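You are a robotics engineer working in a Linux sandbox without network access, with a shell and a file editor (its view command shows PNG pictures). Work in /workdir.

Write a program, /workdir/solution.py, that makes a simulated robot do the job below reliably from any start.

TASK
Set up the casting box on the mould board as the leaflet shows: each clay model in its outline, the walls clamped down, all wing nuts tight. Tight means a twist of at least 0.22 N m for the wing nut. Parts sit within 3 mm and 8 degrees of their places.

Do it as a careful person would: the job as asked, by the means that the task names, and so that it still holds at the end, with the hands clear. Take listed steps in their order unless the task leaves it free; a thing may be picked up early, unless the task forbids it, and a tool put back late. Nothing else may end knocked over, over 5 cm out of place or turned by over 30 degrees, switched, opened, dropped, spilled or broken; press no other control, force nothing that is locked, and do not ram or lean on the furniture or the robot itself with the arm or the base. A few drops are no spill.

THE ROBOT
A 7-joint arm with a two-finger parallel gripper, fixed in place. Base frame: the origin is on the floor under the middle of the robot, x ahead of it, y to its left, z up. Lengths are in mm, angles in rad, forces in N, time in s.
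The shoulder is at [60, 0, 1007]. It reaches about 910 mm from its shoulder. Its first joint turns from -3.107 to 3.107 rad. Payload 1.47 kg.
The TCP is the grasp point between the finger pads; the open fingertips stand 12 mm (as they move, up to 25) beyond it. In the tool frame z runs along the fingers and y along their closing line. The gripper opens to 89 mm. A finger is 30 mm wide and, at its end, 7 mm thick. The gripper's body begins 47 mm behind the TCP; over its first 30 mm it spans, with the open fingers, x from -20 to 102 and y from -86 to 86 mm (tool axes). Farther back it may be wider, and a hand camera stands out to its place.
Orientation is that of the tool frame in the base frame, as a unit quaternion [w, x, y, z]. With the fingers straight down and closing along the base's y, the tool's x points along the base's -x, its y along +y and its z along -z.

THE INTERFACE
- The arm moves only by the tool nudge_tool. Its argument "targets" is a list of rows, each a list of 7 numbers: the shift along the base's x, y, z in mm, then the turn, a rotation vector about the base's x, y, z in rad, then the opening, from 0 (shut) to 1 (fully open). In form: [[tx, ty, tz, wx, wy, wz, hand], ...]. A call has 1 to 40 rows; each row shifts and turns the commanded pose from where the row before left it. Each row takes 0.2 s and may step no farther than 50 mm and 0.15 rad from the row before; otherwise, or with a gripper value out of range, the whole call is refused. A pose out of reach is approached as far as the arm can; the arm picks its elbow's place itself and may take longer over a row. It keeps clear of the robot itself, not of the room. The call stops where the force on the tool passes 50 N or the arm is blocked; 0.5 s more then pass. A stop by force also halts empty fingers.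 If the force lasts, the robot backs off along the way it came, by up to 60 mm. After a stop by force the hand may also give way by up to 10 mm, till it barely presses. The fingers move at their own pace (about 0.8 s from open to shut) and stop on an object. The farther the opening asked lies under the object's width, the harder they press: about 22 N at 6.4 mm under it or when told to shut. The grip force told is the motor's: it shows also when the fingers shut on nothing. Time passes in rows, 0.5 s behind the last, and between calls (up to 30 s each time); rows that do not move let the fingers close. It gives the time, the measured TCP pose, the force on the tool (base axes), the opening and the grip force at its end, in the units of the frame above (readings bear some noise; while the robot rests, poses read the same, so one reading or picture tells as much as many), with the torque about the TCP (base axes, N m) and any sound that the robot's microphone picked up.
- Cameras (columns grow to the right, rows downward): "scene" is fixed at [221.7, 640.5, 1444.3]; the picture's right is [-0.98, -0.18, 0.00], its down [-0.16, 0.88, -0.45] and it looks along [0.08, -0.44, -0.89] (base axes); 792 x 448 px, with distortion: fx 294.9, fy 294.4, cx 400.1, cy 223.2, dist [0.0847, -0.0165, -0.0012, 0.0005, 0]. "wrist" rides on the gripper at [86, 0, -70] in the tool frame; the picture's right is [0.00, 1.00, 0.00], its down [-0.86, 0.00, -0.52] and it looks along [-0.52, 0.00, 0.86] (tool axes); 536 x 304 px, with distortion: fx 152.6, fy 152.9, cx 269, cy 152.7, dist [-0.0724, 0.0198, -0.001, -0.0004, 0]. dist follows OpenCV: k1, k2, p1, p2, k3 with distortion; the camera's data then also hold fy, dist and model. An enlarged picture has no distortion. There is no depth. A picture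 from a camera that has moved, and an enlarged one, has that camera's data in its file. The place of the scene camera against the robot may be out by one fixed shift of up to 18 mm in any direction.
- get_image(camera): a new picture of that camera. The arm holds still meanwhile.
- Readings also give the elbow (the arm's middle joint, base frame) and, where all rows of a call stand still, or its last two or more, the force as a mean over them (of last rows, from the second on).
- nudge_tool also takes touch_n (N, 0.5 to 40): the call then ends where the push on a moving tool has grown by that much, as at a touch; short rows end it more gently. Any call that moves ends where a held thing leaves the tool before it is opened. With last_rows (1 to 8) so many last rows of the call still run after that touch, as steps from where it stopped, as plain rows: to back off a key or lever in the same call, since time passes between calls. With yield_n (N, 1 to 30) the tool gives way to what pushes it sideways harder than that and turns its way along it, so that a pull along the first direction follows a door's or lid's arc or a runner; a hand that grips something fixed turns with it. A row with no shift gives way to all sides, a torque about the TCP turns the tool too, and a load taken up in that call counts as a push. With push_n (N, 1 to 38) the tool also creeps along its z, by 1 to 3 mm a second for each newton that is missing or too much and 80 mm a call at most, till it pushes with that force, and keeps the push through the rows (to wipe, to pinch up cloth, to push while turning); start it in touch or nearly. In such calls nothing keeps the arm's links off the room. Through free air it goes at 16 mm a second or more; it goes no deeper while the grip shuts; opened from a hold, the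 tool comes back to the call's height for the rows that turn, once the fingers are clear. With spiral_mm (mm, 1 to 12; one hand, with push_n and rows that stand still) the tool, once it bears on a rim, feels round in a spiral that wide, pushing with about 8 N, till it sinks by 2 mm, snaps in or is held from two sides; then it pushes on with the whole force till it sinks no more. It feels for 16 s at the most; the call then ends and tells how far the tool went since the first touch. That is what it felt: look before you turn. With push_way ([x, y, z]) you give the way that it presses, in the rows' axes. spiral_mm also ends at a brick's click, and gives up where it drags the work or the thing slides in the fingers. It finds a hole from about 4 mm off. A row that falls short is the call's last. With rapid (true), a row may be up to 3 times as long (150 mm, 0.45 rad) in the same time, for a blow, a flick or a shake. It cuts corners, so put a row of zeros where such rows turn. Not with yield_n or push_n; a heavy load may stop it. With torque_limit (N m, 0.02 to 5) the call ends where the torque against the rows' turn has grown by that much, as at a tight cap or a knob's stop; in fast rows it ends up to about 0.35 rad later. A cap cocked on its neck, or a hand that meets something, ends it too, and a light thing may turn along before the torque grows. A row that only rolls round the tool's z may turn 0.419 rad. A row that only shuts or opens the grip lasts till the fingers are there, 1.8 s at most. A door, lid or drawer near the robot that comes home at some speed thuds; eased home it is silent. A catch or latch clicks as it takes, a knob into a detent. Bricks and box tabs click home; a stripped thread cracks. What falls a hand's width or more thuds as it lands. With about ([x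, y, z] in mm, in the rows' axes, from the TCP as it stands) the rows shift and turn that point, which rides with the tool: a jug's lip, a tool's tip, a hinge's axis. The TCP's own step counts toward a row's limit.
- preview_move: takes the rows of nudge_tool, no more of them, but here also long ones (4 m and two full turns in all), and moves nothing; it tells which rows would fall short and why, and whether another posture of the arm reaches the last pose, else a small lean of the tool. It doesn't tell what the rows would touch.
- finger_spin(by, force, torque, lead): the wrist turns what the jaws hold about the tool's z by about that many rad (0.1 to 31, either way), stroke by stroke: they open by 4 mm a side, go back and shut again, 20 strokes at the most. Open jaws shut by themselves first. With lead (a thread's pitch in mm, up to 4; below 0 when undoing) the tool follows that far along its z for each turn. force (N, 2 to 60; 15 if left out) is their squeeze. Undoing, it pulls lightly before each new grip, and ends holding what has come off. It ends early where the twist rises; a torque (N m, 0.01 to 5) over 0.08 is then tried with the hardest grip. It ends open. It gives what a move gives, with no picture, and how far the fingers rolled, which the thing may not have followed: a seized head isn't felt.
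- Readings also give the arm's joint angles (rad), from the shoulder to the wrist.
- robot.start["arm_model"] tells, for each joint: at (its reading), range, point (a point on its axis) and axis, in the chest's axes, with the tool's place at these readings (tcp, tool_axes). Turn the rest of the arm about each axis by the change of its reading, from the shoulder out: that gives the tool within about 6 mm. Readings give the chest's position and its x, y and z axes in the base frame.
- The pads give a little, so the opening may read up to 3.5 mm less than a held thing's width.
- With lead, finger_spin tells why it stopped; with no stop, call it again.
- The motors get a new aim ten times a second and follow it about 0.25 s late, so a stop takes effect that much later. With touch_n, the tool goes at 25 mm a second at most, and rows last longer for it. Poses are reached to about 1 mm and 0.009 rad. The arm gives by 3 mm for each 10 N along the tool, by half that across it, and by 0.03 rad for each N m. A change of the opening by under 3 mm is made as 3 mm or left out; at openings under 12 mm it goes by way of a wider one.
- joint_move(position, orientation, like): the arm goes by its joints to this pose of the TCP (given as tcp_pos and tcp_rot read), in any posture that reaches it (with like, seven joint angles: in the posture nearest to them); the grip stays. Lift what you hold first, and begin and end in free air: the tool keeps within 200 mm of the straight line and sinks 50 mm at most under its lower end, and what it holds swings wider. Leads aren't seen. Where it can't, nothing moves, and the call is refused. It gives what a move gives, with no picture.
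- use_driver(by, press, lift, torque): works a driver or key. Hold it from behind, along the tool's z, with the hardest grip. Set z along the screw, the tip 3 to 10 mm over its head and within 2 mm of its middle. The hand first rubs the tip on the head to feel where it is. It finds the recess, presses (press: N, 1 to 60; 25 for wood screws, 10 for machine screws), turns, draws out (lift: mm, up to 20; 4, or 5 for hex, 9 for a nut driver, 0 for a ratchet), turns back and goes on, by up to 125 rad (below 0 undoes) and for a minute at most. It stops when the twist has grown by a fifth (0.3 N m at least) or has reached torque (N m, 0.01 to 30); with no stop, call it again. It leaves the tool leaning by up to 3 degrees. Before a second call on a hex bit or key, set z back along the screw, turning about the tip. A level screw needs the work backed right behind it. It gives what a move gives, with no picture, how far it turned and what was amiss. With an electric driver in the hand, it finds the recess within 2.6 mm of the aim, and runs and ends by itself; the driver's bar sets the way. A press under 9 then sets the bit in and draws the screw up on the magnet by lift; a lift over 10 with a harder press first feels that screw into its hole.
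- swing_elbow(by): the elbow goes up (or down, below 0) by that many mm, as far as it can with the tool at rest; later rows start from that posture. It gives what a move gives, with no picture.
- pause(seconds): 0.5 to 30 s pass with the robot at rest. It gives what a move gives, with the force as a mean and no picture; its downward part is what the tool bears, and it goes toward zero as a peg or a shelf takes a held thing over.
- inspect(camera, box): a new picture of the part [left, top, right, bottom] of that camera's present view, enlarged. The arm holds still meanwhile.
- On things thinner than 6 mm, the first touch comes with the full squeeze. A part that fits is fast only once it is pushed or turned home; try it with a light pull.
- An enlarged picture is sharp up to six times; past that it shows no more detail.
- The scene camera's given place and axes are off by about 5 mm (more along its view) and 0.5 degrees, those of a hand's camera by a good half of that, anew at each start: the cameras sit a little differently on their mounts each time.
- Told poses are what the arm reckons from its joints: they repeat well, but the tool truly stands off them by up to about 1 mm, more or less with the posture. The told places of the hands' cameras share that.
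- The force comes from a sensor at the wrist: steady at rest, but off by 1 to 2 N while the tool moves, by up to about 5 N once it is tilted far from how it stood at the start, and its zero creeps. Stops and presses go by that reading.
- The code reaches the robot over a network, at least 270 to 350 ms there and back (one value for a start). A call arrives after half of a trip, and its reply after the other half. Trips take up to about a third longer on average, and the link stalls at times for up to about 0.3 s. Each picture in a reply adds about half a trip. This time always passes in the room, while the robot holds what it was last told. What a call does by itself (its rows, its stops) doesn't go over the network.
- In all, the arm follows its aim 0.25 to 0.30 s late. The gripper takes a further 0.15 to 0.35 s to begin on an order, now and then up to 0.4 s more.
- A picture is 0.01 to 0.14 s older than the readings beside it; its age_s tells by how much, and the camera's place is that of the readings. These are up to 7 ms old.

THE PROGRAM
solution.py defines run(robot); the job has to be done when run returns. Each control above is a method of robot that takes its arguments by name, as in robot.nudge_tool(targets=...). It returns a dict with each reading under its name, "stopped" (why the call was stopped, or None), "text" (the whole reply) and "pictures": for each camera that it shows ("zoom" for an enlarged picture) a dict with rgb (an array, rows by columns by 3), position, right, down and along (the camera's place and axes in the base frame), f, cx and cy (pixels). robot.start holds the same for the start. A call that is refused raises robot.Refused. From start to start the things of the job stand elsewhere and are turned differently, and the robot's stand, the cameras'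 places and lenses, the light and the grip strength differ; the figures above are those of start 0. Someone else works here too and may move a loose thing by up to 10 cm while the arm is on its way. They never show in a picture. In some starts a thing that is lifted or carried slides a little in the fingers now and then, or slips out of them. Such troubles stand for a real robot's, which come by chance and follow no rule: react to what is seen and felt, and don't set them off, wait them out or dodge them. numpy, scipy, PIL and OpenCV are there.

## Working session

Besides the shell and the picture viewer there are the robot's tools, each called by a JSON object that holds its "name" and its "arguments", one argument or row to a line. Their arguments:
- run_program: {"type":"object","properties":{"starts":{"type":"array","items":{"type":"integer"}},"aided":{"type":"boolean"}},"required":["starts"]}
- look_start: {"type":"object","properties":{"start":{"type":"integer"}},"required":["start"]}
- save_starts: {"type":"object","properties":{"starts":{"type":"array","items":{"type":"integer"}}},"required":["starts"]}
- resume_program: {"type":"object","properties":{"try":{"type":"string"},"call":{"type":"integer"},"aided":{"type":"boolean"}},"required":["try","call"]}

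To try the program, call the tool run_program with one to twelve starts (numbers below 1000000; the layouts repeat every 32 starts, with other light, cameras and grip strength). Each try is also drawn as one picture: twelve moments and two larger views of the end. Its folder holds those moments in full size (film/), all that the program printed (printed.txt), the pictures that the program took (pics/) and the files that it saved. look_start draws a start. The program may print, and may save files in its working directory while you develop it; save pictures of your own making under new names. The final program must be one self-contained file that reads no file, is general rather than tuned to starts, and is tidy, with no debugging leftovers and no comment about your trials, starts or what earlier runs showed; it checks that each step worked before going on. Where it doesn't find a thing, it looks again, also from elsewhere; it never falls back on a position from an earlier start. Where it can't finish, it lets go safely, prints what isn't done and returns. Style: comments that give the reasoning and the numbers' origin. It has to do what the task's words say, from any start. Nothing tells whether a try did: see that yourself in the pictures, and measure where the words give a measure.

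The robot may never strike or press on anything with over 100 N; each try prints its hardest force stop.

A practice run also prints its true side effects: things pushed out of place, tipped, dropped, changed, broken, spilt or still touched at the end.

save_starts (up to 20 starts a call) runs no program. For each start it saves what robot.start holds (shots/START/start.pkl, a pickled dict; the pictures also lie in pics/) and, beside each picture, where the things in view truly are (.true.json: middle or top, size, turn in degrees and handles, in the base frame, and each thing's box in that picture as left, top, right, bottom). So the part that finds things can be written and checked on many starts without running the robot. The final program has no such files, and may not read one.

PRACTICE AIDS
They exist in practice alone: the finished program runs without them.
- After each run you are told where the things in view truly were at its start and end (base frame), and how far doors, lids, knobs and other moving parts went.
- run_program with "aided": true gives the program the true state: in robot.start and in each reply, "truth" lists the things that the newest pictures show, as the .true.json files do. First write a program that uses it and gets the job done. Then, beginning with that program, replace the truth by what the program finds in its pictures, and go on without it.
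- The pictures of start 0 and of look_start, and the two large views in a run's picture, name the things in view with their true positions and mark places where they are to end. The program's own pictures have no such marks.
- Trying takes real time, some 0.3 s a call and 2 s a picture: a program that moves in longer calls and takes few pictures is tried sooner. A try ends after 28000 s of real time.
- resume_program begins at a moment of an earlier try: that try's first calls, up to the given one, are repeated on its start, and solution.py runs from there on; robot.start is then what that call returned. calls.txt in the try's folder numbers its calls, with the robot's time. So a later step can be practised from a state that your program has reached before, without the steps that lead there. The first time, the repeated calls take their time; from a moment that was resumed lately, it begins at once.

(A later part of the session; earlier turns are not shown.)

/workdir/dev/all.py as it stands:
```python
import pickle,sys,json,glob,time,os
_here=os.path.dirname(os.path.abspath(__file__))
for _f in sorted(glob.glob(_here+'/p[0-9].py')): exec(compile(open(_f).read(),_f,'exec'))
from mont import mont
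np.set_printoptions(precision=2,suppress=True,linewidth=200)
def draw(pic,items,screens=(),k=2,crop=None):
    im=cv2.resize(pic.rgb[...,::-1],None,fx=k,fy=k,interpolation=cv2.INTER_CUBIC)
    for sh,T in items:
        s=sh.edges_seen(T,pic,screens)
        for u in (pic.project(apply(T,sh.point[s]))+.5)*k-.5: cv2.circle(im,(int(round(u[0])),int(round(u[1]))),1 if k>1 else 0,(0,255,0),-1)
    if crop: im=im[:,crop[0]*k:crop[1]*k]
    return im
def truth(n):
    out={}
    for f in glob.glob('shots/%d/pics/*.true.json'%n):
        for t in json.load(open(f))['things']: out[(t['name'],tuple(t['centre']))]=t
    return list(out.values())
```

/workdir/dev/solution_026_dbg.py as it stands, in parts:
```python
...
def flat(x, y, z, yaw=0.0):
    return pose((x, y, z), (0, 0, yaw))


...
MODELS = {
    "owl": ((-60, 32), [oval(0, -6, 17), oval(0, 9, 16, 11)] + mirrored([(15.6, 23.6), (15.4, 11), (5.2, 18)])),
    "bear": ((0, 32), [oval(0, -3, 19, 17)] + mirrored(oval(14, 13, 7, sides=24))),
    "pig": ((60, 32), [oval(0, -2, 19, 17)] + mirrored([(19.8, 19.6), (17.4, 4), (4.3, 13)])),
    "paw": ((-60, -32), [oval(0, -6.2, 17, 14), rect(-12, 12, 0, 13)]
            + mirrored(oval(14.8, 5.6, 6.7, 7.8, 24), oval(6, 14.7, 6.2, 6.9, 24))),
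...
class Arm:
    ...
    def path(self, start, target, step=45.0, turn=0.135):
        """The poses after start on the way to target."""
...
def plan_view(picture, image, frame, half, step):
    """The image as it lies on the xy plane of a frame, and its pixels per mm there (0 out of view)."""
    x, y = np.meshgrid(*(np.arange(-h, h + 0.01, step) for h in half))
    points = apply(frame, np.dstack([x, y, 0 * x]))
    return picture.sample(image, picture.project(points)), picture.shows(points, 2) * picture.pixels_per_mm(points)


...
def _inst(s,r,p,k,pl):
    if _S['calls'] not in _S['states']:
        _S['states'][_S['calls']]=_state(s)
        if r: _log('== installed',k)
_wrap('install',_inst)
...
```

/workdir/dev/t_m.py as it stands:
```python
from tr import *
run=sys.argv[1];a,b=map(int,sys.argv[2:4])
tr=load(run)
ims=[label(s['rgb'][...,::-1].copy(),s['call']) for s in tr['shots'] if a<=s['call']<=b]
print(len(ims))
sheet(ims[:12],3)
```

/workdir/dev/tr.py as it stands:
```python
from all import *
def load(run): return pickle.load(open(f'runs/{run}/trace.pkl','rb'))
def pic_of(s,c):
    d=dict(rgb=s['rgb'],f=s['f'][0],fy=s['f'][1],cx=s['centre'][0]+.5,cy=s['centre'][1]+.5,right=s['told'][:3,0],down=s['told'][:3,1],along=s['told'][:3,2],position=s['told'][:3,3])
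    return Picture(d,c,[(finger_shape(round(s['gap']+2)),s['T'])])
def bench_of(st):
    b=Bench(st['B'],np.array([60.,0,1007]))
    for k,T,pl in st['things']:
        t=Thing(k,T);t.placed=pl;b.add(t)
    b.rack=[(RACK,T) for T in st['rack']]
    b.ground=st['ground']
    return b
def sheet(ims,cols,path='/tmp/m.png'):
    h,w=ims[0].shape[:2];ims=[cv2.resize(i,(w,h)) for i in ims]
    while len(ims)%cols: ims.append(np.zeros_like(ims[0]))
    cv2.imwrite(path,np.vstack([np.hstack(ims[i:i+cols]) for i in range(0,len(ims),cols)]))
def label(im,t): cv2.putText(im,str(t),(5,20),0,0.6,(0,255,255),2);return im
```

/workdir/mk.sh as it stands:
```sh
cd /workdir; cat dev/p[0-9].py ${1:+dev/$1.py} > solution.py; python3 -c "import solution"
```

```bash
cd /workdir; for s in 32 33 34 35; do echo "=== $s"; grep "CHAOS\|FAILED\|== inst" runs/027_start$s/log.txt | grep -v "found no way\|slipped out" | cut -c1-110 | sed 's/  */ /g' | awk '{$2=""; print}' | tr '\n' '|' | sed 's/FAILED//g; s/== installed/OK/g; s/| *[0-9]* *CHAOS drop/\n DROP/g'; echo; done
```

```text
=== 32
52  CHAOS drop owl row 13 at [114. 0.1 49.3]|80  OK owl
 DROP bear row 7 at [247.8 -4.1 47.6]|110  OK bear
 DROP pig row 4 at [295. 10.6 47.8]|140  OK pig
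 DROP paw row 1 at [175.6 -66.4 48. ]|166  OK paw
 DROP heart row 10 at [96.9 26.5 49.2]|280   the jaws shut to 16 mm, the heart measures 37|288   the jaws shut to 7 mm, the heart measures 40|296   the jaws shut to 8 mm, the heart measures 40|304   the jaws shut to 12 mm, the heart measures 40|304  CHAOS LOST heart the jaws shut to 12 mm, the heart measures 40
 DROP leaf row 7 at [ 60.6 -32.3 50.1]|337   the jaws shut to 8 mm, the leaf measures 27|345   the jaws shut to 6 mm, the leaf measures 26|353   the jaws shut to 8 mm, the leaf measures 27|361   the jaws shut to 19 mm, the leaf measures 46|361  CHAOS LOST leaf the jaws shut to 19 mm, the leaf measures 46|416  OK long wall|430  OK long wall|480  OK short wall|495  OK short wall|510  OK bar
 DROP bar row 5 at [-238.9 104.1 136. ]|552  OK bar|652  OK washer
 DROP washer row 5 at [179.8 97.8 122.1]|688  OK washer
 DROP washer row 0 at [ 370.4 -131. 121.9]|749  OK washer|780   no washer is to be found|812   no washer is to be found|812  CHAOS LOST washer no washer is to be found
 DROP nut row 0 at [233. 10.1 124.3]|861  OK nut
 DROP nut row 5 at [195.2 54.7 124.7]|907  OK nut
 DROP nut row 4 at [ 72.1 -25.2 124.7]|983  OK nut|
=== 33
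43  CHAOS drop owl row 11 at [-31.7 24.8 49.6]|69   the jaws shut to 5 mm, the owl measures 34|77   the jaws shut to 5 mm, the owl measures 34|85   the jaws shut to 5 mm, the owl measures 34|93   the jaws shut to 5 mm, the owl measures 34|93  CHAOS LOST owl the jaws shut to 5 mm, the owl measures 34|112  OK bear
 DROP pig row 10 at [163.4 28.6 48. ]|144   the arm didn't arrive: it fell short|145   the arm didn't arrive: it fell short|146   the arm didn't arrive: it fell short|149   the pig touched down too early|149  CHAOS LOST pig the pig touched down too early
 DROP paw row 10 at [83.9 20.9 48.5]|194  OK paw
 DROP heart row 3 at [272.7 36. 49. ]|225  OK heart
 DROP leaf row 3 at [130.1 65.3 49.7]|342   the leaf doesn't go into its place|345   the leaf touched down too early|450   the leaf doesn't go into its place|453   the leaf touched down too early|453  CHAOS LOST leaf the leaf touched down too early|477  OK long wall|491  OK long wall|518  OK short wall|532  OK short wall|546  OK bar
 DROP bar row 13 at [-99.5 25.1 136.1]|584  OK bar|598  OK washer|613  OK washer
 DROP washer row 7 at [-100.2 -118.1 122.9]|644  OK washer|659  OK washer
 DROP nut row 6 at [ 53.3 149. 124.1]|715  OK nut
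 DROP nut row 9 at [ 99.9 117.9 124.3]|743  OK nut
 DROP nut row 11 at [-55.6 -78.1 124.7]|834  OK nut|1014   too many steps|1014  CHAOS LOST nut too many steps|
=== 34
42  CHAOS drop owl row 12 at [63.2 -7.5 49.6]|64  OK owl
 DROP bear row 10 at [139.5 39.6 47.9]|104  OK bear
 DROP pig row 12 at [169.2 61.1 47.7]|140  OK pig
 DROP paw row 3 at [241.5 13.4 48.3]|233  OK paw|258  OK heart
 DROP leaf row 11 at [ 59.8 -32.4 49.2]|275   a finger met something on the way down to the leaf|282   a finger met something on the way down to the leaf|290   the jaws shut to 19 mm, the leaf measures 46|297   a finger met something on the way down to the leaf|297  CHAOS LOST leaf a finger met something on the way down to the leaf|316  OK long wall|331  OK long wall|420   a finger met something on the way down to the leaf|429   a finger met something on the way down to the leaf|477   the arm didn't arrive: it fell short|478   the arm didn't arrive: it fell short|478  CHAOS LOST short wall the arm didn't arrive: it fell short|481   the short wall touched down too early|
=== 35
43  OK owl
 DROP bear row 5 at [187. -46.9 48.4]|69  OK bear|94  OK pig
 DROP paw row 6 at [115.4 25.5 48.9]|124  OK paw
 DROP heart row 3 at [213.8 62.4 48.4]|158  OK heart
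 DROP leaf row 5 at [132.1 -1.2 49.7]|285   the leaf doesn't go into its place|390   the leaf doesn't go into its place|495   the leaf doesn't go into its place|600   the leaf doesn't go into its place|600  CHAOS LOST leaf the leaf doesn't go into its place|623  OK long wall|638  OK long wall|652  OK short wall|762  OK short wall|776  OK bar|790  OK bar
 DROP washer row 4 at [-52.4 146.7 122.3]|821  OK washer|836  OK washer
 DROP washer row 1 at [306.8 -72.5 122.4]|866  OK washer|880  OK washer|892   the nut has turned in the fingers|897   the nut touched down too early|908   the jaws shut to 20 mm, the nut measures 42
 DROP nut row 3 at [-246. 113.1 124.2]|978   the nut has turned in the fingers|980  CHAOS LOST nut the nut has turned in the fingers|
```

```bash
cd /workdir && for s in 36 37 38 39; do echo "=== $s"; grep "CHAOS\|FAILED\|== inst" runs/027_start$s/log.txt | grep -v "found no way\|slipped out" | cut -c1-110 | sed 's/  */ /g' | awk '{$2=""; print}' | tr '\n' '|' | sed 's/FAILED//g; s/== installed/OK/g; s/| *[0-9]* *CHAOS drop/\n DROP/g'; echo; done
```

```text
=== 36
48  OK owl|62  OK bear
 DROP pig row 3 at [290.1 -35.7 47.7]|92  OK pig
 DROP paw row 8 at [107.3 23.9 48.6]|211   the paw doesn't go into its place|214   the paw touched down too early|321   the paw doesn't go into its place|324   the paw touched down too early|324  CHAOS LOST paw the paw touched down too early
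 DROP heart row 13 at [ 4.9 -33.8 48.7]|351   the jaws shut to 16 mm, the heart measures 37|359   the jaws shut to 7 mm, the heart measures 40|380   the jaws shut to 12 mm, the heart measures 40|388   the jaws shut to 8 mm, the heart measures 41|388  CHAOS LOST heart the jaws shut to 8 mm, the heart measures 41|407  OK leaf|423  OK long wall|443  OK long wall|458  OK short wall|473  OK short wall|487  OK bar|501  OK bar
 DROP washer row 8 at [-99.5 118.1 122.4]|535  OK washer
 DROP washer row 5 at [ 99.9 118. 122.6]|570  OK washer
 DROP washer row 8 at [ 74.5 28.1 122. ]|605  OK washer
 DROP washer row 4 at [243.5 105.2 122.6]|660  OK washer
 DROP nut row 6 at [180.7 240.6 124.7]|776  OK nut
 DROP nut row 3 at [185.8 185.2 124.5]|862  OK nut
 DROP nut row 5 at [220.1 80.1 124.2]|942  OK nut|996   no nut is to be found|1041   no nut is to be found|1041  CHAOS LOST nut no nut is to be found|
=== 37
59  CHAOS drop owl row 6 at [128.9 -44.2 49. ]|185   the owl doesn't go into its place|188   the owl touched down too early|295   the owl doesn't go into its place|402   the owl doesn't go into its place|402  CHAOS LOST owl the owl doesn't go into its place|405   the owl touched down too early
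 DROP bear row 3 at [300.1 -44.9 47.6]|447  OK bear
 DROP pig row 1 at [166.5 -20. 47.4]|478  OK pig|492  OK paw
 DROP heart row 4 at [187.4 35.6 48.8]|518  OK heart
 DROP leaf row 5 at [ 92.4 -24.3 49.5]|550   the jaws shut to 19 mm, the leaf measures 46|558   the jaws shut to 8 mm, the leaf measures 27|566   the jaws shut to 6 mm, the leaf measures 26|574   the jaws shut to 19 mm, the leaf measures 45|574  CHAOS LOST leaf the jaws shut to 19 mm, the leaf measures 45|594  OK long wall|609  OK long wall|659  OK short wall|674  OK short wall|688  OK bar|702  OK bar
 DROP washer row 0 at [-33.4 186.5 123. ]|737  OK washer|752  OK washer
 DROP washer row 0 at [331. 15.2 122.1]|822   no washer is to be found|864   no washer is to be found|864  CHAOS LOST washer no washer is to be found
 DROP nut row 11 at [-38.6 142.6 125.1]|936  OK nut
 DROP nut row 10 at [ 99.8 118.2 124. ]|999  OK nut|
=== 38
46  OK owl|60  OK bear
 DROP pig row 4 at [349.9 -47.4 47.8]|91  OK pig
 DROP paw row 7 at [-53.2 16.3 63.7]|220   the paw doesn't go into its place|223   the paw touched down too early|330   the paw doesn't go into its place|333   the paw touched down too early|333  CHAOS LOST paw the paw touched down too early
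 DROP heart row 11 at [ 4.1 -30.1 48.9]|368  OK heart|382  OK leaf|396  OK long wall|410  OK long wall|428  OK short wall|443  OK short wall|457  OK bar|482  OK bar
 DROP washer row 4 at [ -1.4 160.9 122.3]|512  OK washer
 DROP washer row 0 at [235.1 -17.3 122.2]|538  OK washer|552  OK washer
 DROP washer row 9 at [172.7 -76.6 122.2]|584  OK washer
 DROP nut row 0 at [322.4 -2.7 124.5]|647  OK nut
 DROP nut row 1 at [297.7 21.4 124.2]|691  OK nut
 DROP nut row 6 at [ 80.6 -18.2 124. ]|749  OK nut
 DROP nut row 4 at [186.1 -66.1 124.8]|790  OK nut|
=== 39
42  CHAOS drop owl row 1 at [296.9 9.4 49.7]|74  OK owl
 DROP bear row 7 at [-1.7 34.5 47.7]|100  OK bear
 DROP pig row 6 at [208.2 34.7 47.5]|130  OK pig
 DROP paw row 6 at [ 58.1 -37. 63.4]|154   the jaws shut to 7 mm, the paw measures 42|162   the jaws shut to 24 mm, the paw measures 42|193   the paw can't be taken where it lies|197   the paw can't be taken where it lies|197  CHAOS LOST paw the paw can't be taken where it lies
 DROP heart row 5 at [108.9 -14.4 48.5]|232  OK heart
 DROP leaf row 10 at [ 59.8 -32.1 49.5]|250   the jaws shut to 8 mm, the leaf measures 27|258   the jaws shut to 6 mm, the leaf measures 26|266   the jaws shut to 19 mm, the leaf measures 45|274   the jaws shut to 8 mm, the leaf measures 27|274  CHAOS LOST leaf the jaws shut to 8 mm, the leaf measures 27|293  OK long wall|344  OK long wall|367  OK short wall|381  OK short wall|396  OK bar|410  OK bar
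 DROP washer row 3 at [ 89.1 125.8 122.2]|450  OK washer
 DROP washer row 1 at [287.8 53.2 122. ]|502  OK washer
 DROP washer row 6 at [ 66.6 -78.2 122. ]|551  OK washer|582   no washer is to be found|614   no washer is to be found|614  CHAOS LOST washer no washer is to be found
 DROP nut row 10 at [-100.3 118.6 125. ]|753  OK nut
 DROP nut row 8 at [172.9 71. 124.4]|794  OK nut
 DROP nut row 1 at [183.2 -10.1 124.6]|840  OK nut|
```

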